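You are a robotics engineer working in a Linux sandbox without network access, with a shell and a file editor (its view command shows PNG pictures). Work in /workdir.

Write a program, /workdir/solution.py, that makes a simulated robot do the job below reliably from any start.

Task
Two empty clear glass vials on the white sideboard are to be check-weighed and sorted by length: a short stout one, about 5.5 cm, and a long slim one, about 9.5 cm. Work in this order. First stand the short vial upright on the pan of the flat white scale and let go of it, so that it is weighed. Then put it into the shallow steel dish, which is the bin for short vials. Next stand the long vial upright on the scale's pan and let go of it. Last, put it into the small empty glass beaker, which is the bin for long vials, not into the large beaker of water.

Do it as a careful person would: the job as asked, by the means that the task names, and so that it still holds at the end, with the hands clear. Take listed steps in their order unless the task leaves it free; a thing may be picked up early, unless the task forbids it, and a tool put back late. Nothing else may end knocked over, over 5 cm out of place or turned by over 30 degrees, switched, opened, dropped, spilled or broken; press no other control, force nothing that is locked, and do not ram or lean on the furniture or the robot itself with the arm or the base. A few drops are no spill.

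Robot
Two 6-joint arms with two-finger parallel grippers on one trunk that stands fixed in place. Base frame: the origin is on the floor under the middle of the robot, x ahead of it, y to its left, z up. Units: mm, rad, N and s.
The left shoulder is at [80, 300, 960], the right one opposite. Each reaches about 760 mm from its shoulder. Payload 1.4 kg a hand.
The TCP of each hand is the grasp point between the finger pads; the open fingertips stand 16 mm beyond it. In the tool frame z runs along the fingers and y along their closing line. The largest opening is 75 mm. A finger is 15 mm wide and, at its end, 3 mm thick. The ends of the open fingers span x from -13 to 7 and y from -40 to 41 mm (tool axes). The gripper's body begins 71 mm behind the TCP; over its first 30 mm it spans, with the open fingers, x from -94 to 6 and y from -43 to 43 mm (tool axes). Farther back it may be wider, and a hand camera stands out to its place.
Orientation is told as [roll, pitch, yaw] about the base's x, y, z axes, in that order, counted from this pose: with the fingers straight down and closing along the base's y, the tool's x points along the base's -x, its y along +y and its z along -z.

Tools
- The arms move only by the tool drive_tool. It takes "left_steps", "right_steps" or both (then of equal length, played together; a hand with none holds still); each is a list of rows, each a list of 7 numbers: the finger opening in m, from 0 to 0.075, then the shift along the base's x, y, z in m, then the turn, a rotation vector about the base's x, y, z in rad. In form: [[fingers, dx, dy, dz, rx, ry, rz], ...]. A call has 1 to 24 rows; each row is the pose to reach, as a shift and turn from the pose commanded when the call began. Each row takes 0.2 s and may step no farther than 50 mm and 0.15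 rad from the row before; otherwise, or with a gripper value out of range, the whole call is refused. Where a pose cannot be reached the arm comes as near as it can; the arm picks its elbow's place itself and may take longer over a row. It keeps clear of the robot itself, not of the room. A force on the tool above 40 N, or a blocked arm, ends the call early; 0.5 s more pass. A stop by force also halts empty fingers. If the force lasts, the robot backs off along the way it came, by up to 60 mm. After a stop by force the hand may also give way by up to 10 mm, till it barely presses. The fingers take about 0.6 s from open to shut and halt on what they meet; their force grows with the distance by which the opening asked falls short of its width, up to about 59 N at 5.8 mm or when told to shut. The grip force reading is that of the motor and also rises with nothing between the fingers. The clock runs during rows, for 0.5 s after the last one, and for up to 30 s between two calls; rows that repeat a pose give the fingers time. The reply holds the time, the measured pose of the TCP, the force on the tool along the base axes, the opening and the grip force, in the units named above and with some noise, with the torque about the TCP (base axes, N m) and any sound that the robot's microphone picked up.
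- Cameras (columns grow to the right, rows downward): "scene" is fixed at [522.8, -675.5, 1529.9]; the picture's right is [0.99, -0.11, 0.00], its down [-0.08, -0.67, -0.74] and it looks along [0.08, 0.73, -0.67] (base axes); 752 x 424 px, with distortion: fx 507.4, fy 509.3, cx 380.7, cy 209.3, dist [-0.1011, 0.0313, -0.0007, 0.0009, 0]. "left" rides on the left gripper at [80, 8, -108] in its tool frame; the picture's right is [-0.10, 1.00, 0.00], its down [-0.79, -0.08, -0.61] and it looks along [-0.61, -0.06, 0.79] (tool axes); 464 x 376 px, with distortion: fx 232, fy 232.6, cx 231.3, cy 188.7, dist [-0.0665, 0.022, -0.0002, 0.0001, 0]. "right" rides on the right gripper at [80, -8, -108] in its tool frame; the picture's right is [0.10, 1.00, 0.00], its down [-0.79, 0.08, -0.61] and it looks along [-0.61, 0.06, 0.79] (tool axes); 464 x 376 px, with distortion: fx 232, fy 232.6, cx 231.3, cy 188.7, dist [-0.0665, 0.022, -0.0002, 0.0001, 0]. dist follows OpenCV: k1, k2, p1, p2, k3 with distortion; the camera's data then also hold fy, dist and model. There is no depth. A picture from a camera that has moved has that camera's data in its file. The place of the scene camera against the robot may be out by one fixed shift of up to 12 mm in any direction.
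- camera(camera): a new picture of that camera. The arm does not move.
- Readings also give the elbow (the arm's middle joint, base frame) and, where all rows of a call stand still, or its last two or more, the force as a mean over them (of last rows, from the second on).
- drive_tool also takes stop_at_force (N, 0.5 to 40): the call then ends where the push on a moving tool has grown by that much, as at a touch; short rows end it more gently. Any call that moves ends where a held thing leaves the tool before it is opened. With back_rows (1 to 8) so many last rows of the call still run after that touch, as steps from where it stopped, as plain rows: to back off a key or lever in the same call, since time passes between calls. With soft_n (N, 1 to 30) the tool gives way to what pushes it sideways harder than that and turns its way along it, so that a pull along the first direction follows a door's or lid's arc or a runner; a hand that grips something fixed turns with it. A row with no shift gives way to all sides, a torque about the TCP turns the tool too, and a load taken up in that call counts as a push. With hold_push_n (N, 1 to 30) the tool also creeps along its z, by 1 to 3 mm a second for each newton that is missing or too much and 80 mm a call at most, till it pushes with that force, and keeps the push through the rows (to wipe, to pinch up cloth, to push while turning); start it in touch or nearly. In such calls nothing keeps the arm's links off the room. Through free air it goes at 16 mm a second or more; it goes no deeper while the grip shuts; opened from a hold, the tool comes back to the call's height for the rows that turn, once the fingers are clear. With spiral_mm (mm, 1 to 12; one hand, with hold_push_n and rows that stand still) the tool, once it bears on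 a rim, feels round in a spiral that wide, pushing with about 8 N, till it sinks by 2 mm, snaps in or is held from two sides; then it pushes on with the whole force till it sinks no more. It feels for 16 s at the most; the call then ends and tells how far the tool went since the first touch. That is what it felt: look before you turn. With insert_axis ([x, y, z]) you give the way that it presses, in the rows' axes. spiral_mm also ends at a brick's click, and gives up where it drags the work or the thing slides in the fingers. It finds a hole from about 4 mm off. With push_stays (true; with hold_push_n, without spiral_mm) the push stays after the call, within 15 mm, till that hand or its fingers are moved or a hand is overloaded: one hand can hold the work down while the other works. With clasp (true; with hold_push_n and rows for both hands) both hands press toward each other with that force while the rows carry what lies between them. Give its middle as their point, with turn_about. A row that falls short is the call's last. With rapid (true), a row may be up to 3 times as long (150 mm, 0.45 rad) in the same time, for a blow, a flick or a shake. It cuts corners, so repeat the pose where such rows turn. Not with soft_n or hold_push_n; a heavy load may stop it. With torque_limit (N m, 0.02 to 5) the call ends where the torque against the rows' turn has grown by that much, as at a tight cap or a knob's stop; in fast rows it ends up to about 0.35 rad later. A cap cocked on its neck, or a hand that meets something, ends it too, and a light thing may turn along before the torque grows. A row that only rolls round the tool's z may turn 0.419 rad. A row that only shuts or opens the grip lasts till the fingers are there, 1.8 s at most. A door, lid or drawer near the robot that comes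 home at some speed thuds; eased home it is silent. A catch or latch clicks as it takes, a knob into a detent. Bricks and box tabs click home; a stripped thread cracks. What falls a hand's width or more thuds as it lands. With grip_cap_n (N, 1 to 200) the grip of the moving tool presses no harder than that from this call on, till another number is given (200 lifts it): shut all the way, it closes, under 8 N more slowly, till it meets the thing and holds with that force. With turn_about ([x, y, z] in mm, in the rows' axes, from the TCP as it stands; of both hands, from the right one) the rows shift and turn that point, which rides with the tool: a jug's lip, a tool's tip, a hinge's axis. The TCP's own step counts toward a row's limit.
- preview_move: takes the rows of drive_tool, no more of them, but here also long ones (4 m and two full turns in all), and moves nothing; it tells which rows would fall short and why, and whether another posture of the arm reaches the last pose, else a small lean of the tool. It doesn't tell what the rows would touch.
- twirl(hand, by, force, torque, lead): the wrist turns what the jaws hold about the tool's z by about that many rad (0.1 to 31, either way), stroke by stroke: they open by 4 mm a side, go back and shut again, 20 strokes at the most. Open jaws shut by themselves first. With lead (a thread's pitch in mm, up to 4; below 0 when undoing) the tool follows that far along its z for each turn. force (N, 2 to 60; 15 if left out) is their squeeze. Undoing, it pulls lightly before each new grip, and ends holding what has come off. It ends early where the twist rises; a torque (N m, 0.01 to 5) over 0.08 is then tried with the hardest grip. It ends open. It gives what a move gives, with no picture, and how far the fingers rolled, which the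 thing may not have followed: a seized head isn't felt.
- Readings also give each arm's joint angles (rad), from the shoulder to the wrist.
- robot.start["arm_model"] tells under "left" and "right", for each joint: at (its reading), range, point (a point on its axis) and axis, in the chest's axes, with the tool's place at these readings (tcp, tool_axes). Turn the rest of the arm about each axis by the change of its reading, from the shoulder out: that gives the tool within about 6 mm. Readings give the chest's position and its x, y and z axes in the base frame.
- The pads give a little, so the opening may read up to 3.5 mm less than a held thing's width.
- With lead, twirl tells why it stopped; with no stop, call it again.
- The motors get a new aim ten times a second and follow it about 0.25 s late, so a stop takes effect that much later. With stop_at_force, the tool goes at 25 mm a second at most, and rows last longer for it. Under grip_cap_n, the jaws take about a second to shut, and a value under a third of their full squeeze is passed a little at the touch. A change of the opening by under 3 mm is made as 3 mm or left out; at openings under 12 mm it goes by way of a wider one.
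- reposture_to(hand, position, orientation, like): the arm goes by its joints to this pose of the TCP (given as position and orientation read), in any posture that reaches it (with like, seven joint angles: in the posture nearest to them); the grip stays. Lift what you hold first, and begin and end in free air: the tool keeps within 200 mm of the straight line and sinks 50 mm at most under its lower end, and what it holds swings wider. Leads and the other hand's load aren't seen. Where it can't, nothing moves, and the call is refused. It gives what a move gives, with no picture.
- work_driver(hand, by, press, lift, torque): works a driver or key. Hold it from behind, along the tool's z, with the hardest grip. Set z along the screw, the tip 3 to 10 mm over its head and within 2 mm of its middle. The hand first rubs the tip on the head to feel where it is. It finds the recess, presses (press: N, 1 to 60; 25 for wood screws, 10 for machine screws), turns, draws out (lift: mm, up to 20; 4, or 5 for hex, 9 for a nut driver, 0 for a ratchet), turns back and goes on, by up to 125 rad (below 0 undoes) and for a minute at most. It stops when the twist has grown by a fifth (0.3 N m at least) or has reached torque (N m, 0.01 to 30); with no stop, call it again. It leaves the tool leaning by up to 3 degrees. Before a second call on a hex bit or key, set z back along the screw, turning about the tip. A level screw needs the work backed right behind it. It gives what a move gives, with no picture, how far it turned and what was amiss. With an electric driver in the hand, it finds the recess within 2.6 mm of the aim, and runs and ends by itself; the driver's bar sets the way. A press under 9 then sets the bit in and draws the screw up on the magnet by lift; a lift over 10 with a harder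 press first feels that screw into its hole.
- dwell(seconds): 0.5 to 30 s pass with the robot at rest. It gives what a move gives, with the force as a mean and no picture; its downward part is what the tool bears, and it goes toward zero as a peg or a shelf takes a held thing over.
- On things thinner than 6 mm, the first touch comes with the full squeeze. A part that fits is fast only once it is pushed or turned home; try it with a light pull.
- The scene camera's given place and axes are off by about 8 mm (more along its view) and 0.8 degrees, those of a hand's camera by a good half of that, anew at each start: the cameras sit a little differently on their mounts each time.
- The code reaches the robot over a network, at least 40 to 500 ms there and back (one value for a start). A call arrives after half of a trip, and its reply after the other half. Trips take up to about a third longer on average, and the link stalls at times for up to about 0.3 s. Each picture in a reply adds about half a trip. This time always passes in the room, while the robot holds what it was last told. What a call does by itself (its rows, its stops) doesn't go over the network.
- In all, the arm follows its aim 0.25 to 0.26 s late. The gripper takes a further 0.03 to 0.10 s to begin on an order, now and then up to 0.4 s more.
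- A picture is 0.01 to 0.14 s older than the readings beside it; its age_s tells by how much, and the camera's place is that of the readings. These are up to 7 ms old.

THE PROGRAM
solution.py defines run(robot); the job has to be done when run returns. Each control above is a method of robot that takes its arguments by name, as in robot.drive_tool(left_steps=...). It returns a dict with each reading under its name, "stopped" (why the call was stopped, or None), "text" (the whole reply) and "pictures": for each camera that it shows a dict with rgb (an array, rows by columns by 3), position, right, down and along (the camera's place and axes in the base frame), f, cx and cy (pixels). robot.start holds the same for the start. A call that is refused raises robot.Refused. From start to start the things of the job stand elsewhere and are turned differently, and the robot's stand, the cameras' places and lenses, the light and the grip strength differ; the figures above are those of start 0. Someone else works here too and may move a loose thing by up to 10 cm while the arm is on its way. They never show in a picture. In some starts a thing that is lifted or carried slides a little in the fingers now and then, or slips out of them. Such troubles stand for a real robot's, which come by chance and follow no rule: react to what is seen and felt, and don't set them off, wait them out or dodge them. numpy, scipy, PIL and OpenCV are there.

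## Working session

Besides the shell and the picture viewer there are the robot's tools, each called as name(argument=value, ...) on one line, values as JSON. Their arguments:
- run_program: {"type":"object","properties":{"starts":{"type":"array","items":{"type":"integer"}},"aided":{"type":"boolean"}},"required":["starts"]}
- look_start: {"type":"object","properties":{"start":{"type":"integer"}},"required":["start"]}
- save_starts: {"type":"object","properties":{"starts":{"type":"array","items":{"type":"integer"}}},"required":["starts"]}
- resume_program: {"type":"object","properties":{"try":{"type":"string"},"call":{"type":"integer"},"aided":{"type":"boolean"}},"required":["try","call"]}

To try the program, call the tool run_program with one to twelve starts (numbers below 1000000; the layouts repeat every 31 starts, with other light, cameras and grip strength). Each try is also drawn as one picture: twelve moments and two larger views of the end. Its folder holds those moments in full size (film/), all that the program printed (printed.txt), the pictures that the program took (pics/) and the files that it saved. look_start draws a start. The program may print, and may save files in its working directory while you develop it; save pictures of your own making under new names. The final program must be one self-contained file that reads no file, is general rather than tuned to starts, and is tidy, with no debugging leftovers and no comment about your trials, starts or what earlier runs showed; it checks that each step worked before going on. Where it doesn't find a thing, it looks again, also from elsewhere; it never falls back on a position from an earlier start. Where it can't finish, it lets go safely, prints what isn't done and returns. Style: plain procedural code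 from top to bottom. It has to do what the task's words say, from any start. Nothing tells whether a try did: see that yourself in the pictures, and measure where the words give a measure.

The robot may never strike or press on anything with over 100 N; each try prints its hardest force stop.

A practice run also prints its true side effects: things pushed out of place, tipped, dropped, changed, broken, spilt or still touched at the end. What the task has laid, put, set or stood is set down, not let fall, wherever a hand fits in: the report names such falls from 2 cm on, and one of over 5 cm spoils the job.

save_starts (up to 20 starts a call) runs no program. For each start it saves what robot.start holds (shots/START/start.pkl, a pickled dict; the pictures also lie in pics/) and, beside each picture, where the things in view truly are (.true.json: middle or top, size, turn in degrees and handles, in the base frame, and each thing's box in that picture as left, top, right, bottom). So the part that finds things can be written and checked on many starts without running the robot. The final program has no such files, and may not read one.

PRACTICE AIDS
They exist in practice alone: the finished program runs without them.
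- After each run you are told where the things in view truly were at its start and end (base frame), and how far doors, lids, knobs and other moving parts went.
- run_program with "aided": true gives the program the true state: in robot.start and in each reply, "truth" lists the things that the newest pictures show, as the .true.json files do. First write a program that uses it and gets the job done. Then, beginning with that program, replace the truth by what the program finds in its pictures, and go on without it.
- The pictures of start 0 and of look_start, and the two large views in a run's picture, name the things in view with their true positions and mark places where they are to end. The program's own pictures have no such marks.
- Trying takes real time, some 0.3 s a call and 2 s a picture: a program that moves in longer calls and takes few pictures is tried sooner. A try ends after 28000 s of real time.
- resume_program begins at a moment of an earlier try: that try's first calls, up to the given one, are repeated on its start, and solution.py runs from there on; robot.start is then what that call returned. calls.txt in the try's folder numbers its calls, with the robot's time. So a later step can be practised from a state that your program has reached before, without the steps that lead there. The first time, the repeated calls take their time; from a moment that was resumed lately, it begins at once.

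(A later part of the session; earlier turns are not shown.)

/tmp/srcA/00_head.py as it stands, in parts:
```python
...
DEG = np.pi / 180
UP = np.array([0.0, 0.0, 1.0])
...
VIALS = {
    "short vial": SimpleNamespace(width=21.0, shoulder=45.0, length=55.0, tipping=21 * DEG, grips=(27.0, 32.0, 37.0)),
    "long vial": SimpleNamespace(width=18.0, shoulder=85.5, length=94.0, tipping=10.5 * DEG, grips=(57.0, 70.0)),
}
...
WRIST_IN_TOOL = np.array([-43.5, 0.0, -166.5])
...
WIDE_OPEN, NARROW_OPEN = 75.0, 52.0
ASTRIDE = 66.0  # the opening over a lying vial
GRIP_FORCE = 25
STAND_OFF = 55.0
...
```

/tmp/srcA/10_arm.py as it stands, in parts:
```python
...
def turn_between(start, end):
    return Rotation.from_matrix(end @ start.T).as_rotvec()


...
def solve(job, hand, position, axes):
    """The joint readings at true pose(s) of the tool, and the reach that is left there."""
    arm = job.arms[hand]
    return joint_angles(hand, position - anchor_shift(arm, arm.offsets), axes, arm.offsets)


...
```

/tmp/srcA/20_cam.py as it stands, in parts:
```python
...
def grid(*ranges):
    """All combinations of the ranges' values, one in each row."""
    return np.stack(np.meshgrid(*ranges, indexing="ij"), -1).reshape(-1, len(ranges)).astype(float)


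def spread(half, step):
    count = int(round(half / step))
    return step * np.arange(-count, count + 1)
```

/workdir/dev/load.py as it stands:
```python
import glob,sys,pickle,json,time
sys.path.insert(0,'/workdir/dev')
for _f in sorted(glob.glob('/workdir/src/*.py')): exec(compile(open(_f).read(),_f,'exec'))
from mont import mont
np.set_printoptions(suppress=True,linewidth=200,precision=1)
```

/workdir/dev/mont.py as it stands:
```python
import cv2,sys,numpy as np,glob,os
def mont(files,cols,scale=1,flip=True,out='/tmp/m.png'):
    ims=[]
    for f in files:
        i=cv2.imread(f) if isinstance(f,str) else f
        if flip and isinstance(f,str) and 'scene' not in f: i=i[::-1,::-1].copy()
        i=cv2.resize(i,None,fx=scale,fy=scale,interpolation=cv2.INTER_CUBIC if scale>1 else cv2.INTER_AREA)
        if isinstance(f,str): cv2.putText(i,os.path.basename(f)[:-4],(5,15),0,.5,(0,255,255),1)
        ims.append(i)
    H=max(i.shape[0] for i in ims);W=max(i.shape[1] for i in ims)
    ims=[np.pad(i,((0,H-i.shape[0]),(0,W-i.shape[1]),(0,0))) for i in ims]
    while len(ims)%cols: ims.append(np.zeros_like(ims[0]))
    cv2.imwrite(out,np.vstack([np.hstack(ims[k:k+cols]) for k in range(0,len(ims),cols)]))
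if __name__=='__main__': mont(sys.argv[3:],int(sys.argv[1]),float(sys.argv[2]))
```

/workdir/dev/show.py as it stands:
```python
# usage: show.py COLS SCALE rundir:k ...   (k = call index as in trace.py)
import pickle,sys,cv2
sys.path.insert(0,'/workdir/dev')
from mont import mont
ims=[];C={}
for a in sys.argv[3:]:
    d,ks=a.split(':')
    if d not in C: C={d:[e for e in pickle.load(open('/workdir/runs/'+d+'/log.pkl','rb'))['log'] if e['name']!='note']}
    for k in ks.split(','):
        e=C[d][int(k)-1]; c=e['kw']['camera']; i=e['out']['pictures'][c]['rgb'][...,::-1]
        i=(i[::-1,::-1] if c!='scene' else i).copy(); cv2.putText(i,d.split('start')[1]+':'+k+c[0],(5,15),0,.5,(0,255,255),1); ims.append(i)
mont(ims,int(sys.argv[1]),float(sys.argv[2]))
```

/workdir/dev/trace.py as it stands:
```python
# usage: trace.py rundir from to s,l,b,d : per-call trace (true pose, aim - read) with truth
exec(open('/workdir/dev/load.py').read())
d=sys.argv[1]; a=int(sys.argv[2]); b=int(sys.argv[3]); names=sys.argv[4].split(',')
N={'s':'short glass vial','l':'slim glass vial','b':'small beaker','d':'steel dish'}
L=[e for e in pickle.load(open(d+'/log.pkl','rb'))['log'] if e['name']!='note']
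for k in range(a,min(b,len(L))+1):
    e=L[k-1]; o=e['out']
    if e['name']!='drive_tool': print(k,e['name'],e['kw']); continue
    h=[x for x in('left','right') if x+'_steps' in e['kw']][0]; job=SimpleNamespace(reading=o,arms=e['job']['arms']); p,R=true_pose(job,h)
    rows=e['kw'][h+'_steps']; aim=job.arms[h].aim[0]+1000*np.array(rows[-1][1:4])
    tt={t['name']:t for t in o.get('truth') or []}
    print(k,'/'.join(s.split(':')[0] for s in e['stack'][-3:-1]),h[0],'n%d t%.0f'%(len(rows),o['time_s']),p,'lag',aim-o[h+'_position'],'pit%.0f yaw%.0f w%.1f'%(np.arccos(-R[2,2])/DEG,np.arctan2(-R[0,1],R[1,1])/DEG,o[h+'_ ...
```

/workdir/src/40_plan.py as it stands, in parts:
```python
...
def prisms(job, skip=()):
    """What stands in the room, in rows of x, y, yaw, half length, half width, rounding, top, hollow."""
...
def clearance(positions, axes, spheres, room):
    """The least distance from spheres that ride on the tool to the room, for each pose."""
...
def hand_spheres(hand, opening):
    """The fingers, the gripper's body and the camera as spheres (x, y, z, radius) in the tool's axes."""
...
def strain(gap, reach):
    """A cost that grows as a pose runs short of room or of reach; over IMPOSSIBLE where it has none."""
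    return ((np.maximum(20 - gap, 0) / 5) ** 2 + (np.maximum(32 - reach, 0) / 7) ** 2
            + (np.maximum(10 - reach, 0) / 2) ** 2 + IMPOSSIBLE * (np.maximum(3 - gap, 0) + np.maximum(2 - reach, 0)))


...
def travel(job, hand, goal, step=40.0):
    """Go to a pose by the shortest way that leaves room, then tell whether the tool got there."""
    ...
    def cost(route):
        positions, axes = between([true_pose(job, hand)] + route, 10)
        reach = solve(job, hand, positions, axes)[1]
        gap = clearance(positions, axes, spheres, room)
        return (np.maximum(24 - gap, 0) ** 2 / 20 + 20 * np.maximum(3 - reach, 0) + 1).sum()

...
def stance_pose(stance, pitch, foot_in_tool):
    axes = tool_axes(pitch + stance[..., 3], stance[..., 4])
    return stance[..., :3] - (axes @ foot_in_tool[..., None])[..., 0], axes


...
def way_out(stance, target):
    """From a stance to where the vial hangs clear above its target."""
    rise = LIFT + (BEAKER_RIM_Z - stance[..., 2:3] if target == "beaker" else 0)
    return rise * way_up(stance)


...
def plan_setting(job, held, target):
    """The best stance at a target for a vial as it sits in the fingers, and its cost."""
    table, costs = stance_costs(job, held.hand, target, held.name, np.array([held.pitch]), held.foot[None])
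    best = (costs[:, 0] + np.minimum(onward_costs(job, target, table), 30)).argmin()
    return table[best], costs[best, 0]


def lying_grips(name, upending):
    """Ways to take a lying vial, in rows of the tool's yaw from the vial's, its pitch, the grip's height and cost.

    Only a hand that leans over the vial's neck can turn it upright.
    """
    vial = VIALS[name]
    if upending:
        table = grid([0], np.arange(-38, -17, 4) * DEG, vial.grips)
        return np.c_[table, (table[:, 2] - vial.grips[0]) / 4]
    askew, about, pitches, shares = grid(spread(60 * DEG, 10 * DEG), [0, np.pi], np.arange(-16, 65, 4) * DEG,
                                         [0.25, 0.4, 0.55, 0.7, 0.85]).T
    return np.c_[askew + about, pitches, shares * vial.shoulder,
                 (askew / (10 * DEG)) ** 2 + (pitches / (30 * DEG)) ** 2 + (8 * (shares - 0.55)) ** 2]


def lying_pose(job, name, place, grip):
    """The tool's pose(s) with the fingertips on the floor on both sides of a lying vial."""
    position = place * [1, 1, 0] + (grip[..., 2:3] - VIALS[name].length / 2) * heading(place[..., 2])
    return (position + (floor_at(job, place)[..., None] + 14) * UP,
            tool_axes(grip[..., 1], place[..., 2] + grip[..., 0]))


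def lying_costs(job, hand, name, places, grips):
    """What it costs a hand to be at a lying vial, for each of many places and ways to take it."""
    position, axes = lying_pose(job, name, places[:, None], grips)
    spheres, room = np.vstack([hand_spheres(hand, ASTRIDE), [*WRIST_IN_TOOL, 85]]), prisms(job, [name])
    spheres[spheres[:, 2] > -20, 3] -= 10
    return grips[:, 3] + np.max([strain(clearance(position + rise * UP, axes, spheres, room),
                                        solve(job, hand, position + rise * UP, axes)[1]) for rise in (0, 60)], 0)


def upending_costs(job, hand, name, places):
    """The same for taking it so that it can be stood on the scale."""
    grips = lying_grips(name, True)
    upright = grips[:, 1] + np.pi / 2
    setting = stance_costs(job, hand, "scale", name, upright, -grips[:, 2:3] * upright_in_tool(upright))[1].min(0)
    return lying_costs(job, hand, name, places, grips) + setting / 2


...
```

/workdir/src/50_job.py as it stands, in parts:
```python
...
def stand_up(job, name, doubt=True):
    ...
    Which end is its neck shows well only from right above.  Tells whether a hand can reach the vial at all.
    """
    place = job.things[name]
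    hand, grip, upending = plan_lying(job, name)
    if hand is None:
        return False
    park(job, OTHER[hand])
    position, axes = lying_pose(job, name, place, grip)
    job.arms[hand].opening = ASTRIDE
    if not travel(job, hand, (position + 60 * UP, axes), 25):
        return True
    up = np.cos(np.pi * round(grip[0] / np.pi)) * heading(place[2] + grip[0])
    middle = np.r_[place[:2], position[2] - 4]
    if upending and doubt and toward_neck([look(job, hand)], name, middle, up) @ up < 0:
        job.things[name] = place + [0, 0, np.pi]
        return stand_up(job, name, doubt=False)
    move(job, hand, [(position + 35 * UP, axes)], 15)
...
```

```bash
cd /workdir && python3 - <<'E'
p='/workdir/src/40_plan.py'; s=open(p).read()
a=s.index('def lying_grips'); b=s.index('def lying_pose')
s=s[:a]+'''def lying_grips(name, upending):
    """Ways to take a lying vial, in rows of the tool's yaw from the vial's, its pitch, grip height, opening and cost.

    Only a hand that leans over the vial's neck can turn it upright.
    """
    vial = VIALS[name]
    if upending:
        table = grid([0], np.arange(-38, -17, 4) * DEG, vial.grips, [WIDE_OPEN])
        return np.c_[table, (table[:, 2] - vial.grips[0]) / 4]
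    askew, about, pitches, shares, openings = grid(spread(50 * DEG, 10 * DEG), [0, np.pi], np.arange(-16, 53, 4) * DEG,
                                                   np.arange(0.1, 1, 0.15), [NARROW_OPEN - 6, WIDE_OPEN]).T
    play = openings / 2 * np.cos(askew) - 7.5 * abs(np.sin(askew)) - vial.width / 2
    costs = ((askew / (10 * DEG)) ** 2 + (pitches / (30 * DEG)) ** 2 + (9 * (shares - 0.55)) ** 2
             + (np.maximum(16 - play, 0) / 2) ** 2)
    return np.c_[askew + about, pitches, shares * vial.shoulder, openings, costs][play > 6]


'''+s[b:]
a=s.index('def lying_costs'); b=s.index('def upending_costs')
s=s[:a]+'''def lying_costs(job, hand, name, places, grips):
    """What it costs a hand to be at a lying vial, for each of many places and ways to take it."""
    costs, room = np.zeros((len(places), len(grips))), prisms(job, [name])
    for opening in np.unique(grips[:, 3]):
        rows = grips[:, 3] == opening
        position, axes = lying_pose(job, name, places[:, None], grips[rows])
        spheres = np.vstack([hand_spheres(hand, opening), [*WRIST_IN_TOOL, 85]])
        spheres[spheres[:, 2] > -20, 3] -= 10
        costs[:, rows] = np.max([strain(clearance(raised, axes, spheres, room), solve(job, hand, raised, axes)[1])
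                                 for raised in (position, position + 60 * UP)], 0)
    return costs + grips[:, 4]


'''+s[b:]
s=s.replace('play = openings','leeway = openings').replace('16 - play','16 - leeway').replace('[play > 6]','[leeway > 6]')
open(p,'w').write(s)
p='/workdir/src/50_job.py'; s=open(p).read()
s=s.replace('job.arms[hand].opening = ASTRIDE','job.arms[hand].opening = grip[3]')
open(p,'w').write(s)
p='/workdir/src/00_head.py'; s=open(p).read()
s=s.replace('ASTRIDE = 66.0  # the opening over a lying vial\n','')
open(p,'w').write(s)
E
python3 dev/cover.py
cat > dev/topple.py <<'E'
# practice only: lose the vial once on every leg, some way into the carry, to exercise the rescue
_hover, _done = hover, set()
def hover(job, held, target):
    import sys
    if (held.name, target) in _done or sys._getframe(1).f_back.f_back.f_code.co_name == 'stand_up': return _hover(job, held, target)
    rng = np.random.default_rng(int(abs(job.front * 1e6)) % 99991 + len(_done))
    _done.add((held.name, target)); hand = held.hand; arm = job.arms[hand]
    stance, _ = plan_setting(job, held, target)
    goal, gaxes = stance_pose(stance, held.pitch, held.foot)
    global play
    real = play
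    def play(job, hand, aims, **o):
        d = np.cumsum([np.linalg.norm(b[0] - a[0]) for a, b in zip(aims, aims[1:])]); k = min(int(np.searchsorted(d, rng.uniform(60, 250))), len(aims) - 4)
        k = max(k, 1); rows = []; aims = aims[:k + 3]
        if len(aims) > 24: real(job, hand, aims[:-20]); k -= len(aims) - 20; aims = aims[-20:]
        for i, (p, R) in enumerate(aims): rows.append([0.0 if i < k else 0.04, *((p - arm.aim[0]) / 1000).tolist(), *turn_between(arm.aim[1], R).tolist()])
        job.reading = job.robot.drive_tool(**{hand + '_steps': rows}); arm.aim = aims[-1]; arm.opening = 40
        real(job, hand, [(arm.aim[0] + [0, 0, z], arm.aim[1]) for z in (15, 30, 40, 40)]); arm.opening = 0; real(job, hand, [arm.aim] * 3)
        return False
    try: travel(job, hand, (goal + way_out(stance, target), gaxes), 20)
    finally: play = real
    return None
_EXTRA = ['plan_lying']
E
python3 dev/build.py topple; cat dev/r1.sh
```

```text
s>scale {'ok': 283, 'far': 23, 'tight': 2, 'off': 1, 'edge': 63}
s>dish {'ok': 168, 'far': 13, 'tight': 2, 'off': 0, 'edge': 189}
l>scale {'ok': 298, 'far': 8, 'tight': 0, 'off': 0, 'edge': 66}
l>beaker {'ok': 120, 'far': 28, 'tight': 9, 'off': 0, 'edge': 215}
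#!/bin/bash
# compact level-1 report for rescue runs
python3 /workdir/dev/rep.py 1 "$@" | grep -v "hover \|set_down \|let_go  \|stand_up .* -> True\|update_\|vial shifts.*set_fingers" | sed 's/err(ahead,side,up)/e/; s/NO:hover NO:set_down let_go/TOP/g; s/ vial//; s/find_vial/fv/; s/stand_up\///; s/hand=//; s/ foot=.*}//; s/LYING at/L/' | cut -c1-100
```

run_program(starts=[54,55,56,57,58,59], aided=true)

```text
start 54: the program ran to its end; ended at 411 s after 215 calls; force stops 0; side effects: none; picture: runs/019_start54/film.png
truly, at the start (base frame, mm): short glass vial middle [477.0, 74.0, 827.0], turned -107.0 degrees; kitchen scale pan top [648.0, -20.0, 818.0], turned -90.0 degrees; return dish top [557.0, 232.0, 804.0], turned 27.0 degrees; slim glass vial middle [622.0, -133.0, 847.0], turned -106.0 degrees; small beaker middle [785.0, -200.0, 836.0], turned -153.0 degrees; steel dish middle [557.0, 232.0, 811.0], turned 27.0 degrees; kitchen scale tare button middle [544.0, -75.0, 819.0], slid to -0.0 (shut 0.0, open 2.0); citrus stock bottle middle [680.0, -340.0, 862.0], turned -90.0 degrees; stock bottle cap middle [680.0, -340.0, 918.0], turned -90.0 degrees; cleaner lid middle [646.0, 450.0, 918.0], turned to -0.0 degrees (shut 0.0, open 105.0); ultrasonic cleaner middle [650.0, 450.0, 857.0], turned -90.0 degrees; amber stock bottle middle [680.0, -440.0, 862.0], turned -90.0 degrees; stock bottle cap middle [680.0, -440.0, 918.0], turned -90.0 degrees; kitchen scale middle [630.0, -20.0, 809.0], turned -90.0 degrees; large beaker middle [600.0, 640.0, 862.0], turned -90.0 degrees; top sideboard drawer middle [612.0, 50.0, 630.0], slid to 0.0 (shut 0.0, open 308.0)
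truly, at the end (base frame, mm): short glass vial middle [565.0, 232.0, 831.0], turned -141.0 degrees; kitchen scale pan top [648.0, -20.0, 818.0], turned -90.0 degrees; return dish top [557.0, 232.0, 804.0], turned 27.0 degrees; slim glass vial middle [778.0, -201.0, 850.0], turned -169.0 degrees; small beaker middle [785.0, -200.0, 836.0], turned -153.0 degrees; cleaner lid middle [646.0, 450.0, 918.0], turned to -0.0 degrees (shut 0.0, open 105.0); steel dish middle [557.0, 232.0, 811.0], turned 27.0 degrees; stock bottle cap middle [680.0, -340.0, 918.0], turned -90.0 degrees; stock bottle cap middle [680.0, -440.0, 918.0], turned -90.0 degrees; ultrasonic cleaner middle [650.0, 450.0, 857.0], turned -90.0 degrees; citrus stock bottle middle [680.0, -340.0, 862.0], turned -90.0 degrees; amber stock bottle middle [680.0, -440.0, 862.0], turned -90.0 degrees; kitchen scale tare button middle [544.0, -75.0, 819.0], slid to -0.0 (shut 0.0, open 2.0); large beaker middle [600.0, 640.0, 862.0], turned -90.0 degrees
truly, parts that move: kitchen scale tare button slides from 0 (shut) to 2 (open) mm: -0 at the start, -0 to -0 on the way, -0 at the end; cleaner lid turns from 0 (shut) to 105 (open) degrees: -0 at the start, -0 to -0 on the way, -0 at the end; top sideboard drawer slides from 0 (shut) to 308 (open) mm: 0 at the start, 0 to 0 on the way, 0 at the end; cleaner start button slides from 0 (shut) to 2 (open) mm: -0 at the start, -0 to -0 on the way, -0 at the end
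Done: both vials are weighed and sorted.

start 55: the program ran to its end; ended at 513 s after 270 calls; force stops 0; side effects: none; picture: runs/019_start55/film.png
truly, at the start (base frame, mm): short glass vial middle [572.0, 33.0, 827.0], turned -68.0 degrees; kitchen scale pan top [648.0, -120.0, 818.0], turned -90.0 degrees; return dish top [531.0, 158.0, 804.0], turned 13.0 degrees; slim glass vial middle [574.0, -330.0, 847.0], turned -94.0 degrees; small beaker middle [721.0, -259.0, 836.0], turned 127.0 degrees; steel dish middle [531.0, 158.0, 811.0], turned 13.0 degrees; cleaner lid middle [646.0, 350.0, 918.0], turned to -0.0 degrees (shut 0.0, open 105.0); ultrasonic cleaner middle [650.0, 350.0, 857.0], turned -90.0 degrees; kitchen scale middle [630.0, -120.0, 809.0], turned -90.0 degrees; citrus stock bottle middle [680.0, -440.0, 862.0], turned -90.0 degrees; stock bottle cap middle [680.0, -440.0, 918.0], turned -90.0 degrees; large beaker middle [600.0, 540.0, 862.0], turned -90.0 degrees; amber stock bottle middle [680.0, -540.0, 862.0], turned -90.0 degrees; stock bottle cap middle [680.0, -540.0, 918.0], turned -90.0 degrees; top sideboard drawer middle [612.0, -50.0, 630.0], slid to 0.0 (shut 0.0, open 308.0); ultrasonic cleaner cord middle [830.0, 217.0, 824.0]
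truly, at the end (base frame, mm): short glass vial middle [537.0, 155.0, 831.0], turned -28.0 degrees; kitchen scale pan top [648.0, -120.0, 818.0], turned -90.0 degrees; return dish top [531.0, 158.0, 804.0], turned 13.0 degrees; slim glass vial middle [716.0, -262.0, 850.0], turned -176.0 degrees; small beaker middle [721.0, -259.0, 836.0], turned 128.0 degrees; cleaner lid middle [646.0, 350.0, 918.0], turned to -0.0 degrees (shut 0.0, open 105.0); ultrasonic cleaner middle [650.0, 350.0, 857.0], turned -90.0 degrees; kitchen scale tare button middle [544.0, -175.0, 819.0], slid to -0.0 (shut 0.0, open 2.0); stock bottle cap middle [680.0, -440.0, 918.0], turned -90.0 degrees; large beaker middle [600.0, 540.0, 862.0], turned -90.0 degrees; steel dish middle [531.0, 158.0, 811.0], turned 13.0 degrees; citrus stock bottle middle [680.0, -440.0, 862.0], turned -90.0 degrees; stock bottle cap middle [680.0, -540.0, 918.0], turned -90.0 degrees; amber stock bottle middle [680.0, -540.0, 862.0], turned -90.0 degrees; kitchen scale middle [630.0, -120.0, 809.0], turned -90.0 degrees
truly, parts that move: cleaner lid turns from 0 (shut) to 105 (open) degrees: -0 at the start, -0 to -0 on the way, -0 at the end; top sideboard drawer slides from 0 (shut) to 308 (open) mm: 0 at the start, 0 to 0 on the way, 0 at the end; cleaner start button slides from 0 (shut) to 2 (open) mm: -0 at the start, -0 to -0 on the way, -0 at the end; kitchen scale tare button slides from 0 (shut) to 2 (open) mm: -0 at the start, -0 to -0 on the way, -0 at the end; middle sideboard drawer slides from 0 (shut) to 308 (open) mm: 0 at the start, 0 to 0 on the way, 0 at the end
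Done: both vials are weighed and sorted.

start 56: the program ran to its end; ended at 501 s after 229 calls; force stops 0; side effects: return dish was pushed out of place; return dish was dropped, not set down; picture: runs/019_start56/film.png
truly, at the start (base frame, mm): short glass vial middle [482.0, 126.0, 827.0], turned 53.0 degrees; kitchen scale pan top [648.0, -70.0, 818.0], turned -90.0 degrees; return dish top [624.0, 119.0, 804.0], turned 62.0 degrees; slim glass vial middle [503.0, -209.0, 847.0], turned -139.0 degrees; small beaker middle [636.0, -295.0, 836.0], turned -131.0 degrees; kitchen scale tare button middle [544.0, -125.0, 819.0], slid to -0.0 (shut 0.0, open 2.0); cleaner lid middle [646.0, 400.0, 918.0], turned to -0.0 degrees (shut 0.0, open 105.0); ultrasonic cleaner middle [650.0, 400.0, 857.0], turned -90.0 degrees; citrus stock bottle middle [680.0, -390.0, 862.0], turned -90.0 degrees; stock bottle cap middle [680.0, -390.0, 918.0], turned -90.0 degrees; steel dish middle [624.0, 119.0, 811.0], turned 62.0 degrees; kitchen scale middle [630.0, -70.0, 809.0], turned -90.0 degrees; amber stock bottle middle [680.0, -490.0, 862.0], turned -90.0 degrees; stock bottle cap middle [680.0, -490.0, 918.0], turned -90.0 degrees; large beaker middle [600.0, 590.0, 862.0], turned -90.0 degrees; ultrasonic cleaner cord middle [830.0, 267.0, 824.0]
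truly, at the end (base frame, mm): short glass vial middle [624.0, -71.0, 845.0], turned -103.0 degrees; kitchen scale pan top [648.0, -70.0, 818.0], turned -90.0 degrees; return dish top [262.0, 55.0, 32.0], turned -80.0 degrees; slim glass vial middle [503.0, -209.0, 847.0], turned -139.0 degrees; small beaker middle [636.0, -295.0, 836.0], turned -131.0 degrees; cleaner lid middle [646.0, 400.0, 918.0], turned to -0.0 degrees (shut 0.0, open 105.0); stock bottle cap middle [680.0, -390.0, 918.0], turned -90.0 degrees; ultrasonic cleaner middle [650.0, 400.0, 857.0], turned -90.0 degrees; stock bottle cap middle [680.0, -490.0, 918.0], turned -90.0 degrees; citrus stock bottle middle [680.0, -390.0, 862.0], turned -90.0 degrees; kitchen scale tare button middle [544.0, -125.0, 819.0], slid to -0.0 (shut 0.0, open 2.0); amber stock bottle middle [680.0, -490.0, 862.0], turned -90.0 degrees; kitchen scale middle [630.0, -70.0, 809.0], turned -90.0 degrees
truly, parts that move: kitchen scale tare button slides from 0 (shut) to 2 (open) mm: -0 at the start, -0 to -0 on the way, -0 at the end; cleaner lid turns from 0 (shut) to 105 (open) degrees: -0 at the start, -0 to -0 on the way, -0 at the end; top sideboard drawer slides from 0 (shut) to 308 (open) mm: 0 at the start, 0 to 0 on the way, 0 at the end; cleaner start button slides from 0 (shut) to 2 (open) mm: -0 at the start, -0 to -0 on the way, -0 at the end
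Not done: short vial to the dish
Not done: long vial to the scale
Not done: long vial to the beaker

start 57: the program ran to its end; ended at 565 s after 289 calls; force stops 0; side effects: none; picture: runs/019_start57/film.png
truly, at the start (base frame, mm): short glass vial middle [535.0, 40.0, 827.0], turned 59.0 degrees; kitchen scale pan top [698.0, -70.0, 818.0], turned -90.0 degrees; return dish top [706.0, 138.0, 804.0], turned 99.0 degrees; slim glass vial middle [546.0, -61.0, 847.0], turned 86.0 degrees; small beaker middle [626.0, -288.0, 836.0], turned 110.0 degrees; kitchen scale tare button middle [594.0, -125.0, 819.0], slid to -0.0 (shut 0.0, open 2.0); cleaner lid middle [696.0, 400.0, 918.0], turned to -0.0 degrees (shut 0.0, open 105.0); ultrasonic cleaner middle [700.0, 400.0, 857.0], turned -90.0 degrees; stock bottle cap middle [730.0, -390.0, 918.0], turned -90.0 degrees; citrus stock bottle middle [730.0, -390.0, 862.0], turned -90.0 degrees; steel dish middle [706.0, 138.0, 811.0], turned 99.0 degrees; kitchen scale middle [680.0, -70.0, 809.0], turned -90.0 degrees; stock bottle cap middle [730.0, -490.0, 918.0], turned -90.0 degrees; amber stock bottle middle [730.0, -490.0, 862.0], turned -90.0 degrees; large beaker middle [650.0, 590.0, 862.0], turned -90.0 degrees
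truly, at the end (base frame, mm): short glass vial middle [704.0, 140.0, 831.0], turned 74.0 degrees; kitchen scale pan top [698.0, -70.0, 818.0], turned -90.0 degrees; return dish top [706.0, 138.0, 804.0], turned 98.0 degrees; slim glass vial middle [643.0, -283.0, 850.0], turned -84.0 degrees; small beaker middle [644.0, -286.0, 836.0], turned 113.0 degrees; cleaner lid middle [696.0, 400.0, 918.0], turned to -0.0 degrees (shut 0.0, open 105.0); stock bottle cap middle [730.0, -390.0, 918.0], turned -90.0 degrees; ultrasonic cleaner middle [700.0, 400.0, 857.0], turned -90.0 degrees; kitchen scale tare button middle [594.0, -125.0, 819.0], slid to -0.0 (shut 0.0, open 2.0); stock bottle cap middle [730.0, -490.0, 918.0], turned -90.0 degrees; citrus stock bottle middle [730.0, -390.0, 862.0], turned -90.0 degrees; amber stock bottle middle [730.0, -490.0, 862.0], turned -90.0 degrees; steel dish middle [706.0, 138.0, 811.0], turned 98.0 degrees
truly, parts that move: kitchen scale tare button slides from 0 (shut) to 2 (open) mm: -0 at the start, -0 to -0 on the way, -0 at the end; cleaner lid turns from 0 (shut) to 105 (open) degrees: -0 at the start, -0 to -0 on the way, -0 at the end; cleaner start button slides from 0 (shut) to 2 (open) mm: -0 at the start, -0 to -0 on the way, -0 at the end; top sideboard drawer slides from 0 (shut) to 308 (open) mm: 0 at the start, 0 to 0 on the way, 0 at the end; right sideboard door turns from 0 (shut) to 108 (open) degrees: 0 at the start, 0 to 0 on the way, 0 at the end
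Done: both vials are weighed and sorted.

start 58: the program ran to its end; ended at 230 s after 82 calls; force stops 0; side effects: none; picture: runs/019_start58/film.png
truly, at the start (base frame, mm): short glass vial middle [486.0, 212.0, 827.0], turned 47.0 degrees; kitchen scale pan top [648.0, 30.0, 818.0], turned -90.0 degrees; return dish top [637.0, 221.0, 804.0], turned 14.0 degrees; slim glass vial middle [550.0, -114.0, 847.0], turned -76.0 degrees; small beaker middle [620.0, -208.0, 836.0], turned -98.0 degrees; steel dish middle [637.0, 221.0, 811.0], turned 14.0 degrees; citrus stock bottle middle [680.0, -290.0, 862.0], turned -90.0 degrees; stock bottle cap middle [680.0, -290.0, 918.0], turned -90.0 degrees; kitchen scale tare button middle [544.0, -25.0, 819.0], slid to -0.0 (shut 0.0, open 2.0); cleaner lid middle [646.0, 500.0, 918.0], turned to -0.0 degrees (shut 0.0, open 105.0); ultrasonic cleaner middle [650.0, 500.0, 857.0], turned -90.0 degrees; kitchen scale middle [630.0, 30.0, 809.0], turned -90.0 degrees; top sideboard drawer middle [612.0, 100.0, 630.0], slid to 0.0 (shut 0.0, open 308.0); large beaker middle [600.0, 690.0, 862.0], turned -90.0 degrees; ultrasonic cleaner cord middle [830.0, 367.0, 824.0]
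truly, at the end (base frame, mm): short glass vial middle [153.0, 150.0, 56.0], turned 35.0 degrees; kitchen scale pan top [648.0, 30.0, 818.0], turned -90.0 degrees; return dish top [637.0, 221.0, 804.0], turned 14.0 degrees; slim glass vial middle [550.0, -114.0, 847.0], turned -76.0 degrees; small beaker middle [620.0, -208.0, 836.0], turned -98.0 degrees; stock bottle cap middle [680.0, -390.0, 918.0], turned -90.0 degrees; cleaner lid middle [646.0, 500.0, 918.0], turned to -0.0 degrees (shut 0.0, open 105.0); stock bottle cap middle [680.0, -290.0, 918.0], turned -90.0 degrees; amber stock bottle middle [680.0, -390.0, 862.0], turned -90.0 degrees; ultrasonic cleaner middle [650.0, 500.0, 857.0], turned -90.0 degrees; citrus stock bottle middle [680.0, -290.0, 862.0], turned -90.0 degrees; steel dish middle [637.0, 221.0, 811.0], turned 14.0 degrees; kitchen scale tare button middle [544.0, -25.0, 819.0], slid to -0.0 (shut 0.0, open 2.0); large beaker middle [600.0, 690.0, 862.0], turned -90.0 degrees
truly, parts that move: kitchen scale tare button slides from 0 (shut) to 2 (open) mm: -0 at the start, -0 to -0 on the way, -0 at the end; cleaner lid turns from 0 (shut) to 105 (open) degrees: -0 at the start, -0 to -0 on the way, -0 at the end; top sideboard drawer slides from 0 (shut) to 308 (open) mm: 0 at the start, 0 to 0 on the way, 0 at the end; cleaner start button slides from 0 (shut) to 2 (open) mm: -0 at the start, -0 to -0 on the way, -0 at the end
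Not done: short vial to the scale
Not done: short vial to the dish
Not done: long vial to the scale
Not done: long vial to the beaker

start 59: the program ran to its end; ended at 487 s after 248 calls; force stops 0; side effects: none; picture: runs/019_start59/film.png
truly, at the start (base frame, mm): short glass vial middle [518.0, 101.0, 827.0], turned 32.0 degrees; kitchen scale pan top [648.0, -70.0, 818.0], turned -90.0 degrees; return dish top [632.0, 227.0, 804.0], turned 5.0 degrees; slim glass vial middle [577.0, -209.0, 847.0], turned -172.0 degrees; small beaker middle [607.0, -274.0, 836.0], turned 165.0 degrees; kitchen scale tare button middle [544.0, -125.0, 819.0], slid to -0.0 (shut 0.0, open 2.0); steel dish middle [632.0, 227.0, 811.0], turned 5.0 degrees; cleaner lid middle [646.0, 400.0, 918.0], turned to -0.0 degrees (shut 0.0, open 105.0); ultrasonic cleaner middle [650.0, 400.0, 857.0], turned -90.0 degrees; citrus stock bottle middle [680.0, -390.0, 862.0], turned -90.0 degrees; stock bottle cap middle [680.0, -390.0, 918.0], turned -90.0 degrees; kitchen scale middle [630.0, -70.0, 809.0], turned -90.0 degrees; amber stock bottle middle [680.0, -490.0, 862.0], turned -90.0 degrees; stock bottle cap middle [680.0, -490.0, 918.0], turned -90.0 degrees; large beaker middle [600.0, 590.0, 862.0], turned -90.0 degrees; ultrasonic cleaner cord middle [830.0, 267.0, 824.0]
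truly, at the end (base frame, mm): short glass vial middle [634.0, 229.0, 831.0], turned -52.0 degrees; kitchen scale pan top [648.0, -70.0, 818.0], turned -90.0 degrees; return dish top [632.0, 227.0, 804.0], turned 5.0 degrees; slim glass vial middle [603.0, -275.0, 850.0], turned -176.0 degrees; small beaker middle [607.0, -274.0, 836.0], turned 165.0 degrees; cleaner lid middle [646.0, 400.0, 918.0], turned to -0.0 degrees (shut 0.0, open 105.0); stock bottle cap middle [680.0, -390.0, 918.0], turned -90.0 degrees; ultrasonic cleaner middle [650.0, 400.0, 857.0], turned -90.0 degrees; stock bottle cap middle [680.0, -490.0, 918.0], turned -90.0 degrees; citrus stock bottle middle [680.0, -390.0, 862.0], turned -90.0 degrees; kitchen scale tare button middle [544.0, -125.0, 819.0], slid to -0.0 (shut 0.0, open 2.0); steel dish middle [632.0, 227.0, 811.0], turned 5.0 degrees; large beaker middle [600.0, 590.0, 862.0], turned -90.0 degrees; amber stock bottle middle [680.0, -490.0, 862.0], turned -90.0 degrees; kitchen scale middle [630.0, -70.0, 809.0], turned -90.0 degrees
truly, parts that move: kitchen scale tare button slides from 0 (shut) to 2 (open) mm: -0 at the start, -0 to -0 on the way, -0 at the end; cleaner lid turns from 0 (shut) to 105 (open) degrees: -0 at the start, -0 to -0 on the way, -0 at the end; cleaner start button slides from 0 (shut) to 2 (open) mm: -0 at the start, -0 to -0 on the way, -0 at the end; top sideboard drawer slides from 0 (shut) to 308 (open) mm: 0 at the start, 0 to 0 on the way, 0 at the end
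Done: both vials are weighed and sorted.
```

```bash
cd /workdir; python3 dev/rep.py 1 runs/019_start56 | grep -v "update_" | sed 's/err(ahead,side,up)/e/; s/ vial//' | cut -c1-140 | head -60
```

```text
== 019_start56 FAIL t0/0 229 calls NO:hover NO:set_down let_go dish33 close_on dish4 dish4 stand_up dish6 dish18 close_on dish119 dish87 dis
   34 travel right -> False  
   34 hover scale -> None  e [-22.6 -96.3 114.3] tilt est 1 true 90 foot 800
   34 set_down scale -> False  
   36 let_go  -> None  
   42 find_vial short -> 0.22  err [-1.2 -3.3] tilt 90 LYING at [529. 111.] 80°
   46 find_vial short -> 0.27  err [ 2.8 -3.8] tilt 90 LYING at [533. 110.] 75°
   49   short shifts [19. 83.  0.] tilt 90->90 in stand_up/travel/move
   57   dish shifts [-29.  17.   2.] tilt 0->2 in stand_up/close_on/set_fingers
   57 close_on left short -> None  
   58   dish shifts [ 4. -1. -2.] tilt 2->0 in stand_up/back_off/set_fingers
   59   dish shifts [4. 0. 0.] tilt 0->0 in stand_up/back_off/move
   59 stand_up short -> True  
   65 find_vial short -> 0.28  err [-0.7 -2.8] tilt 90 LYING at [547. 194.] 75°
   69 find_vial short -> 0.16  err [ 6.3 -4.3] tilt 90 LYING at [554. 193.] 70°
   84 find_vial short -> 0.13 7s err [  74.3 -134.8] tilt 90 LYING at [622.  62.] -165°
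   88 find_vial short -> 0.17  err [ 94.3 -95.8] tilt 90 LYING at [642. 101.] -105°
   89 find_vial short -> 0.09 6s err [108.8 -61.3] tilt 90 LYING at [657. 136.] 85°
   93 find_vial short -> 0.03  err [12.3 -0.3] tilt 90 upright
   94 find_vial short -> 0.11 6s err [133.8  -9.8] tilt 90 LYING at [682. 187.] -5°
   98 find_vial short -> 0.1  err [111.3 -51.8] tilt 90 LYING at [659. 145.] -100°
   99 find_vial short -> 0.08 6s err [  8.8 -51.8] tilt 90 LYING at [557. 145.] 85°
   103 find_vial short -> 0.23  err [-4.7 -5.3] tilt 90 LYING at [543. 192.] 75°
   112   short shifts [4. 0. 0.] tilt 90->90 in stand_up/close_on/set_fingers
   112   dish shifts [-6.  2.  2.] tilt 0->3 in stand_up/close_on/set_fingers
   114   dish shifts [-4.  1. 18.] tilt 3->2 in stand_up/close_on/move
   114 close_on left short -> {hand=left width=23.6 pitch=2.13 foot=[25.2  0.  -8. ]}  
   114 plan_laying [502. 153. 814.] 
   115   dish shifts [-115.  -26.   18.] tilt 2->26 in stand_up/travel/move
   116   dish shifts [-64.  55.  22.] tilt 26->29 in stand_up/travel/move
   117   dish shifts [ 36.  38. -23.] tilt 29->2 in stand_up/travel/move
   118   dish shifts [  5.   0. -21.] tilt 2->1 in stand_up/travel/move
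   119   dish shifts [  0.   0. -12.] tilt 1->1 in stand_up/let_go/feel_down/move
   120   dish shifts [ 0.  1. -4.] tilt 1->1 in stand_up/let_go/feel_down/nudge
   122 feel_down left -> True  e [-9.3 -3.1 -0.3] tilt est 90 true 90 foot 802
   124 ! stand_up/let_go/back_off/move  heard: thud
   124   short shifts [ 5. -1.  0.] tilt 90->90 in stand_up/let_go/back_off/move
   124 let_go  -> None  
   124 stand_up short -> True 3s 
   131 find_vial short -> 0.47  err [2.3 1.5] tilt 90 LYING at [508. 142.] -95°
   144 close_on left short -> {hand=left width=20.8 pitch=1.24 foot=[22.8  0.  14.1]}  
   156   short shifts [-5.  2. -2.] tilt 10->0 in stand_up/set_down/back_off/set_fingers
   156 release short foot 818->818 tilt 10->0
   158 stand_up short -> True 2s 
   164 find_vial short -> 0.38  err [5.1 2.3] tilt 0 upright
   184 release short foot 818->818 tilt 1->0
   190 relocate dish -> False  err [170.1 -85. ] -11° score 0.35
   192 relocate dish -> False  err [170.1 -85. ] -11° score 0.37
   207 find dish -> False 9s err [170.1 -85. ] -11° score 0.44
   209 relocate dish -> False  err [170.1 -85. ] -11° score 0.33
   211 relocate dish -> False  err [170.1 -85. ] -11° score 0.34
   226 find dish -> False 8s err [170.1 -85. ] -11° score 0.44
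   228 relocate dish -> False  err [170.1 -85. ] -11° score 0.36
   228 spot left dish -> False 19s err [170.1 -85. ] -11°
   228 transfer short dish -> False 22s 
```

```bash
cd /workdir && python3 dev/trace.py runs/019_start56 47 58 s,d | cut -c1-190; python3 dev/trace.py runs/019_start56 104 114 s,d | cut -c1-190; python3 dev/rep.py 2 runs/019_start56 | grep "plan_lying" | cut -c1-150; python3 dev/show.py 4 0.8 019_start56:44,46,67,69,101,103,113
```

```text
47 travel/move r n18 t105 [ 395.9 -358.3 1021.1] lag [-0.7 -2.2  2.6] pit23 yaw-10 w4.0 s[530, 114, 811] f800 t90 d[625, 119, 811] f800 t0 
48 travel/move l n24 t110 [513.8 150.6 894.2] lag [ 0.6 -3.3 -3.3] pit17 yaw66 w75.0 s[530, 114, 811] f800 t90 d[625, 119, 811] f800 t0 
49 travel/move l n7 t112 [533.9 115.6 874.4] lag [-0.5 -2.8 -4.5] pit22 yaw75 w75.0 s[549, 197, 811] f800 t90 d[625, 119, 811] f800 t0 
50 camera {'camera': 'left'}
51 stand_up/move l n5 t114 [533.7 114.4 846.8] lag [-1.8 -1.3 -5.9] pit22 yaw75 w75.0 s[549, 197, 811] f800 t90 d[625, 119, 811] f800 t0 
52 feel_down/move l n6 t116 [534.7 114.2 820.5] lag [-3.1 -0.8 -6.7] pit22 yaw75 w75.0 s[549, 197, 811] f800 t90 d[625, 119, 811] f800 t0 
53 feel_down/nudge l n3 t117 [535.2 114.  818.2] lag [-3.7 -0.6 -7.4] pit22 yaw75 w75.0 s[549, 197, 811] f800 t90 d[625, 119, 811] f800 t0 
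54 feel_down/nudge l n3 t118 [535.4 113.5 816.3] lag [-4.  -0.1 -8.5] pit22 yaw75 w75.0 s[549, 197, 811] f800 t90 d[625, 119, 811] f800 t0 
55 feel_down/nudge l n3 t120 [535.7 112.4 816.1] lag [ -4.3   1.1 -11.3] pit23 yaw75 w75.0 s[549, 197, 811] f800 t90 d[625, 118, 811] f800 t0 
56 feel_down/nudge l n3 t121 [536.3 111.1 815.4] lag [ -4.8   2.4 -13.6] pit23 yaw75 w74.7 s[549, 197, 811] f800 t90 d[625, 117, 811] f800 t0 
57 close_on/set_fingers l n3 t126 [538.  108.6 816.9] lag [ -6.5   5.  -15.2] pit24 yaw75 w2.8 s[548, 197, 811] f800 t90 d[596, 134, 813] f800 t2 
58 back_off/set_fingers l n2 t127 [536.3 109.7 816.2] lag [ -4.8   3.9 -14.4] pit24 yaw75 w29.8 s[548, 197, 811] f800 t90 d[600, 133, 811] f800 t0 
104 travel/move l n24 t247 [541.6 186.4 874.3] lag [ 1.2  3.  -3.4] pit32 yaw73 w75.0 s[548, 197, 811] f800 t90 d[604, 133, 811] f800 t0 
105 travel/move l n3 t248 [542.9 187.9 874.1] lag [ 0.3  2.5 -4.3] pit32 yaw75 w75.0 s[548, 197, 811] f800 t90 d[604, 133, 811] f800 t0 
106 stand_up/move l n5 t249 [542.1 188.  847.7] lag [-0.6  2.3 -7.1] pit32 yaw75 w75.0 s[548, 197, 811] f800 t90 d[604, 133, 811] f800 t0 
107 feel_down/move l n6 t251 [543.7 188.1 820.3] lag [-2.7  2.  -7.8] pit32 yaw75 w75.0 s[548, 197, 811] f800 t90 d[604, 133, 811] f800 t0 
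108 feel_down/nudge l n3 t252 [542.9 188.6 818.3] lag [-2.   1.6 -8.8] pit32 yaw75 w75.0 s[548, 197, 811] f800 t90 d[604, 133, 811] f800 t0 
109 feel_down/nudge l n3 t254 [543.3 188.5 817.9] lag [ -2.4   1.7 -11.4] pit32 yaw75 w75.0 s[548, 197, 811] f800 t90 d[604, 133, 811] f800 t0 
110 feel_down/nudge l n3 t255 [543.3 188.8 817.2] lag [ -2.5   1.4 -13.8] pit32 yaw75 w75.0 s[548, 197, 811] f800 t90 d[604, 133, 811] f800 t0 
111 feel_down/nudge l n3 t256 [543.4 188.8 816.8] lag [ -2.6   1.4 -16.4] pit32 yaw75 w75.0 s[548, 197, 811] f800 t90 d[604, 133, 811] f800 t0 
112 close_on/set_fingers l n3 t262 [551.  187.6 817.1] lag [-10.1   2.6 -17.2] pit32 yaw75 w23.6 s[552, 197, 811] f800 t90 d[598, 135, 813] f800 t3 
113 camera {'camera': 'left'}
114 close_on/move l n6 t264 [548.5 188.8 838.8] lag [ 5.4 -2.1 15.3] pit32 yaw76 w23.6 s[548, 198, 830] f819 t90 d[594, 136, 831] f819 t2 
   46 plan_lying short vial -> (left [ 0.  -0.4 32.  75.   1.2] True)  
   103 plan_lying short vial -> (left [ 0.   0.6 24.7 75.   1.1] False)  
   131 plan_lying short vial -> (left [ 0.  -0.3 27.  75.   0. ] True)  
```

View /tmp/m.png

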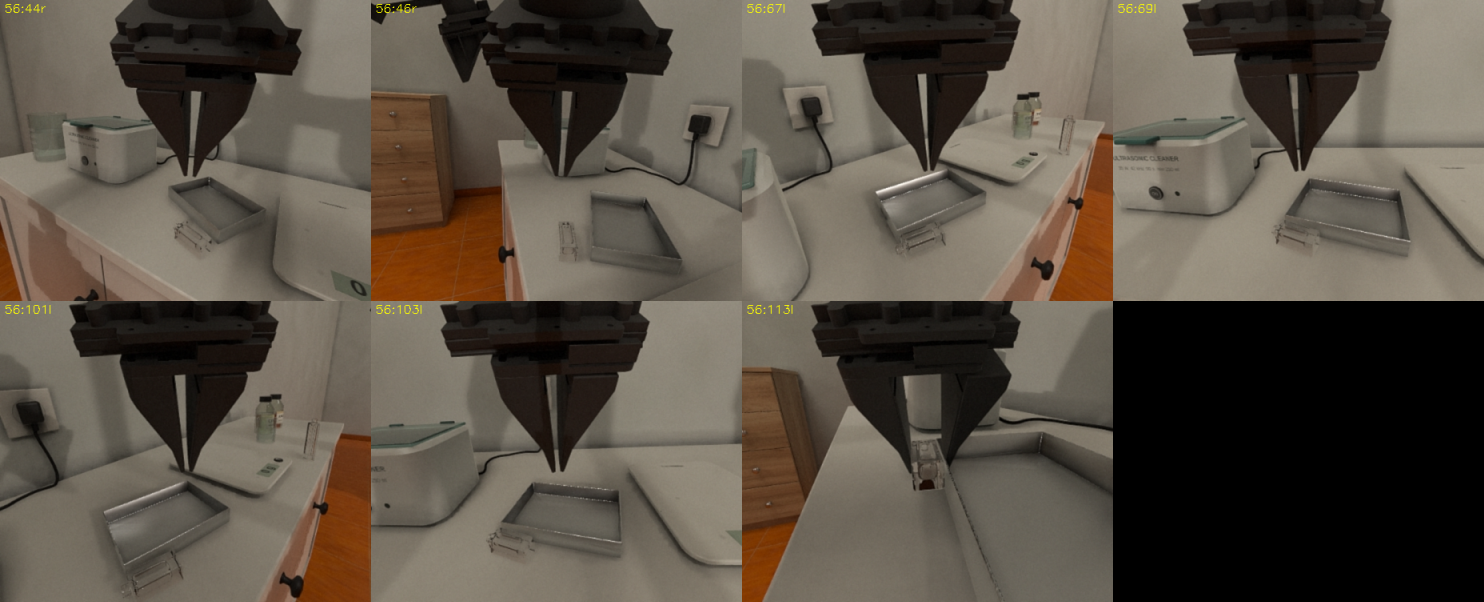

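```bash
cd /workdir; python3 dev/trace.py runs/019_start58 30 34 s | cut -c1-150; for r in 54 55 57 59; do python3 dev/rep.py 1 runs/019_start$r | grep -v "update_\|travel .* False\|set_down \|let_go  \|stand_up .* True\|release\|sight\|relocate\|spot\|feel_down\|take " | sed 's/err(ahead,side,up)/e/; s/ vial//; s/NO:hover NO:set_down let_go/D/g; s/find_vial/fv/; s/ foot=.*}//; s/stand_up\///; s/tilt est.*true/t/' | cut -c1-110; done
```

```text
30 close_on/move l n6 t79 [487.7 209.4 857.9] lag [ 3.5 -1.5  9.4] pit46 yaw-12 w27.7 s[484, 211, 852] f824 t1 
31 camera {'camera': 'left'}
32 travel/move l n7 t82 [525.1 167.4 898.2] lag [ 1.  -1.  -1.8] pit46 yaw-14 w39.6 s[116, 113, 108] f77 t17 
33 move/play l n4 t84 [525.7 167.8 928.5] lag [ 1.5 -1.8  7.8] pit45 yaw-14 w39.6 s[153, 150, 56] f46 t90 
34 move/play l n3 t87 [525.1 168.  928.4] lag [ 2.1 -2.   7.9] pit45 yaw-14 w0.0 s[153, 150, 56] f46 t90 
   34 hover scale -> None  e [15.8 -2.6 52.8] t 0 foot 818
   43 fv short -> 0.39  err [3.9 4. ] tilt 0 upright
   49   short shifts [-5.  0.  1.] tilt 0->0 in take/close_on/set_fingers
   56 hover scale -> [645.3 -16.4 818.    0.    0.5  52.   -0.5]  e [10.6  0.2  0.1] t 0 foot 839
   76   short shifts [-2. -3.  0.] tilt 0->0 in take/close_on/set_fingers
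   82 hover dish -> None  e [-20.6  24.8  92.7] t 0 foot 818
   91 fv short -> 0.47  err [-0.4 -0.9] tilt 0 upright
   130 hover scale -> None  e [-1.2 -1.3 56.8] t 0 foot 818
   139 fv long -> 0.45  err [3.3 2.3] tilt 0 upright
   180 hover beaker -> None  e [  1.6 -65.4 112.9] t 0 foot 818
   189 fv long -> 0.4  err [5.  4.9] tilt 0 upright
   193 fv long -> 0.37  err [6.5 4.9] tilt 0 upright
   206 hover beaker -> [ 790.2 -199.8  815.     0.1    0.1   34.     5.9]  e [ 9.6  0.1 -1.4] t 3 foot 894
   209 lower_into_beaker right -> True  e [ 8.8  0.1 -1.4] t 2 foot 814-beaker [-9.1  0.2]
   210   long shifts [  2.   0. -12.] tilt 2->0 in set_down/back_off/set_fingers
   34 hover scale -> None  e [  2.5 -20.1  53.9] t 0 foot 818
   42 fv short -> 0.42  err [-0.9  3.3] tilt 0 upright
   79 hover dish -> None  e [ 18.1  52.5 100.1] t 0 foot 800
   89 fv short -> 0.35  err [-0.9 -3.6] tilt 0 upright
   128 hover scale -> None  e [-41.8  59.2 131.3] t 90 foot 800
   136 fv long -> 0.19  err [-6.9 -1.8] tilt 90 LYING at [ 643. -302.] -20°
   140 fv long -> 0.29  err [-1.4  2.2] tilt 90 LYING at [ 649. -298.] -15°
   152 close_on right long -> {hand=right width=17.2 pitch=2.21  
   152 plan_laying [ 499. -300.  814.] 
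   166 fv long -> 0.34  err [ 1.7 -0.6] tilt 90 LYING at [ 501. -298.] -90°
   177 close_on right long -> {hand=right width=17.2 pitch=0.89  
   198 fv long -> 0.38  err [4.4 0.7] tilt 0 upright
   239 hover beaker -> None  e [ 23.5 -50.4 120.6] t 0 foot 818
   248 fv long -> 0.36  err [4.4 1.8] tilt 0 upright
   264 lower_into_beaker right -> True  e [ 4.7  1.3 -0.6] t 4 foot 814-beaker [-8.2 -2.6]
   265   long shifts [  3.   0. -12.] tilt 4->0 in set_down/back_off/set_fingers
   34 hover scale -> None  e [ 12.  -21.4  68.1] t 0 foot 818
   43 fv short -> 0.33  err [6.9 4. ] tilt 0 upright
   48   short shifts [-3. -3.  1.] tilt 0->0 in take/close_on/set_fingers
   55 hover scale -> [662.3 -46.5 818.    0.    0.4  75.    3.5]  e [13.2  0.1 -0.3] t 1 foot 840
   74   short shifts [-5.  5.  1.] tilt 0->1 in take/close_on/set_fingers
   80 hover dish -> None  e [ 0.  65.4 92.2] t 0 foot 818
   90 fv short -> 0.38  err [ 4.1 -0.9] tilt 0 upright
   94 fv short -> 0.43  err [ 4.1 -0.9] tilt 0 upright
   125   long shifts [-7. -6.  0.] tilt 0->0 in take/close_on/set_fingers
   133 fv long -> 0.37  err [ 3.3 -1.4] tilt 0 upright
   145 hover scale -> None  e [ 27.9 -11.7  73.5] t 0 foot 818
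   153 fv long -> 0.39  err [5.1 2.6] tilt 0 upright
   191 hover beaker -> None  e [ 40.3 -45.5 174.5] t 90 foot 800
   200 fv long -> 0.19  err [2.2 0. ] tilt 90 LYING at [ 594. -237.] 180°
   204 fv long -> 0.21  err [-0.8  0. ] tilt 90 LYING at [ 591. -237.] 175°
   205   beaker shifts [6. 0. 0.] tilt 0->0 in travel/move
   206   beaker shifts [ 7. -1.  0.] tilt 0->0 in move
   215 close_on right long -> {hand=right width=17.2 pitch=-0.71  
   215 plan_laying [ 570. -420.  814.] 
   232 fv long -> 0.37  err [ 3.6 -1. ] tilt 90 LYING at [ 571. -427.] -120°
   243   long shifts [ 5. -3.  0.] tilt 90->90 in close_on/set_fingers
   245 close_on right long -> {hand=right width=17.2 pitch=0.96  
   268 fv long -> 0.37  err [4.  3.3] tilt 0 upright
   283 lower_into_beaker right -> True  e [ 3.  -0.7  0.5] t 1 foot 811-beaker [2.1 3.9]
   284   long shifts [ 0.  3. -8.] tilt 1->0 in set_down/back_off/set_fingers
   284   beaker shifts [3. 3. 0.] tilt 0->0 in set_down/back_off/set_fingers
   285   beaker shifts [2. 0. 0.] tilt 0->0 in set_down/back_off/move
   34 hover scale -> None  e [  -5.4 -105.2  121.7] t 90 foot 800
   42 fv short -> 0.27  err [0.4 2.9] tilt 90 LYING at [509. 138.] 100°
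   46 fv short -> 0.3  err [0.4 5.4] tilt 90 LYING at [509. 140.] 90°
   56   short shifts [ 4. -2.  0.] tilt 90->90 in close_on/set_fingers
   58 close_on left short -> {hand=left width=20.7 pitch=1.17  
   69   short shifts [-2.  1. -1.] tilt 6->0 in set_down/back_off/set_fingers
   77 fv short -> 0.42  err [4.3 3.2] tilt 0 upright
   115 hover dish -> None  e [ -1.9  60.6 108. ] t 0 foot 800
   124 fv short -> 0.32  err [ 4.1 -0.9] tilt 0 upright
   128 fv short -> 0.31  err [1.1 0.6] tilt 0 upright
   168 hover scale -> None  e [29.9 55.3 98.1] t 0 foot 800
   176 fv long -> 0.33  err [ 2.9 -0.4] tilt 0 upright
   180 fv long -> 0.29  err [2.9 1.1] tilt 0 upright
   186   long shifts [-6.  2.  0.] tilt 0->1 in take/close_on/set_fingers
   193 hover scale -> [646.5 -65.8 818.    0.    0.4  52.   -0.5]  e [10.8  4.4 -1.2] t 1 foot 840
   217 hover beaker -> None  e [ -8.  -35.9 127.5] t 0 foot 818
   226 fv long -> 0.41  err [6.  1.9] tilt 0 upright
   242 lower_into_beaker right -> True  e [ 6.2  0.5 -1.9] t 1 foot 813-beaker [-5.   0.2]
   243   long shifts [  1.  -1. -10.] tilt 1->0 in set_down/back_off/set_fingers
```

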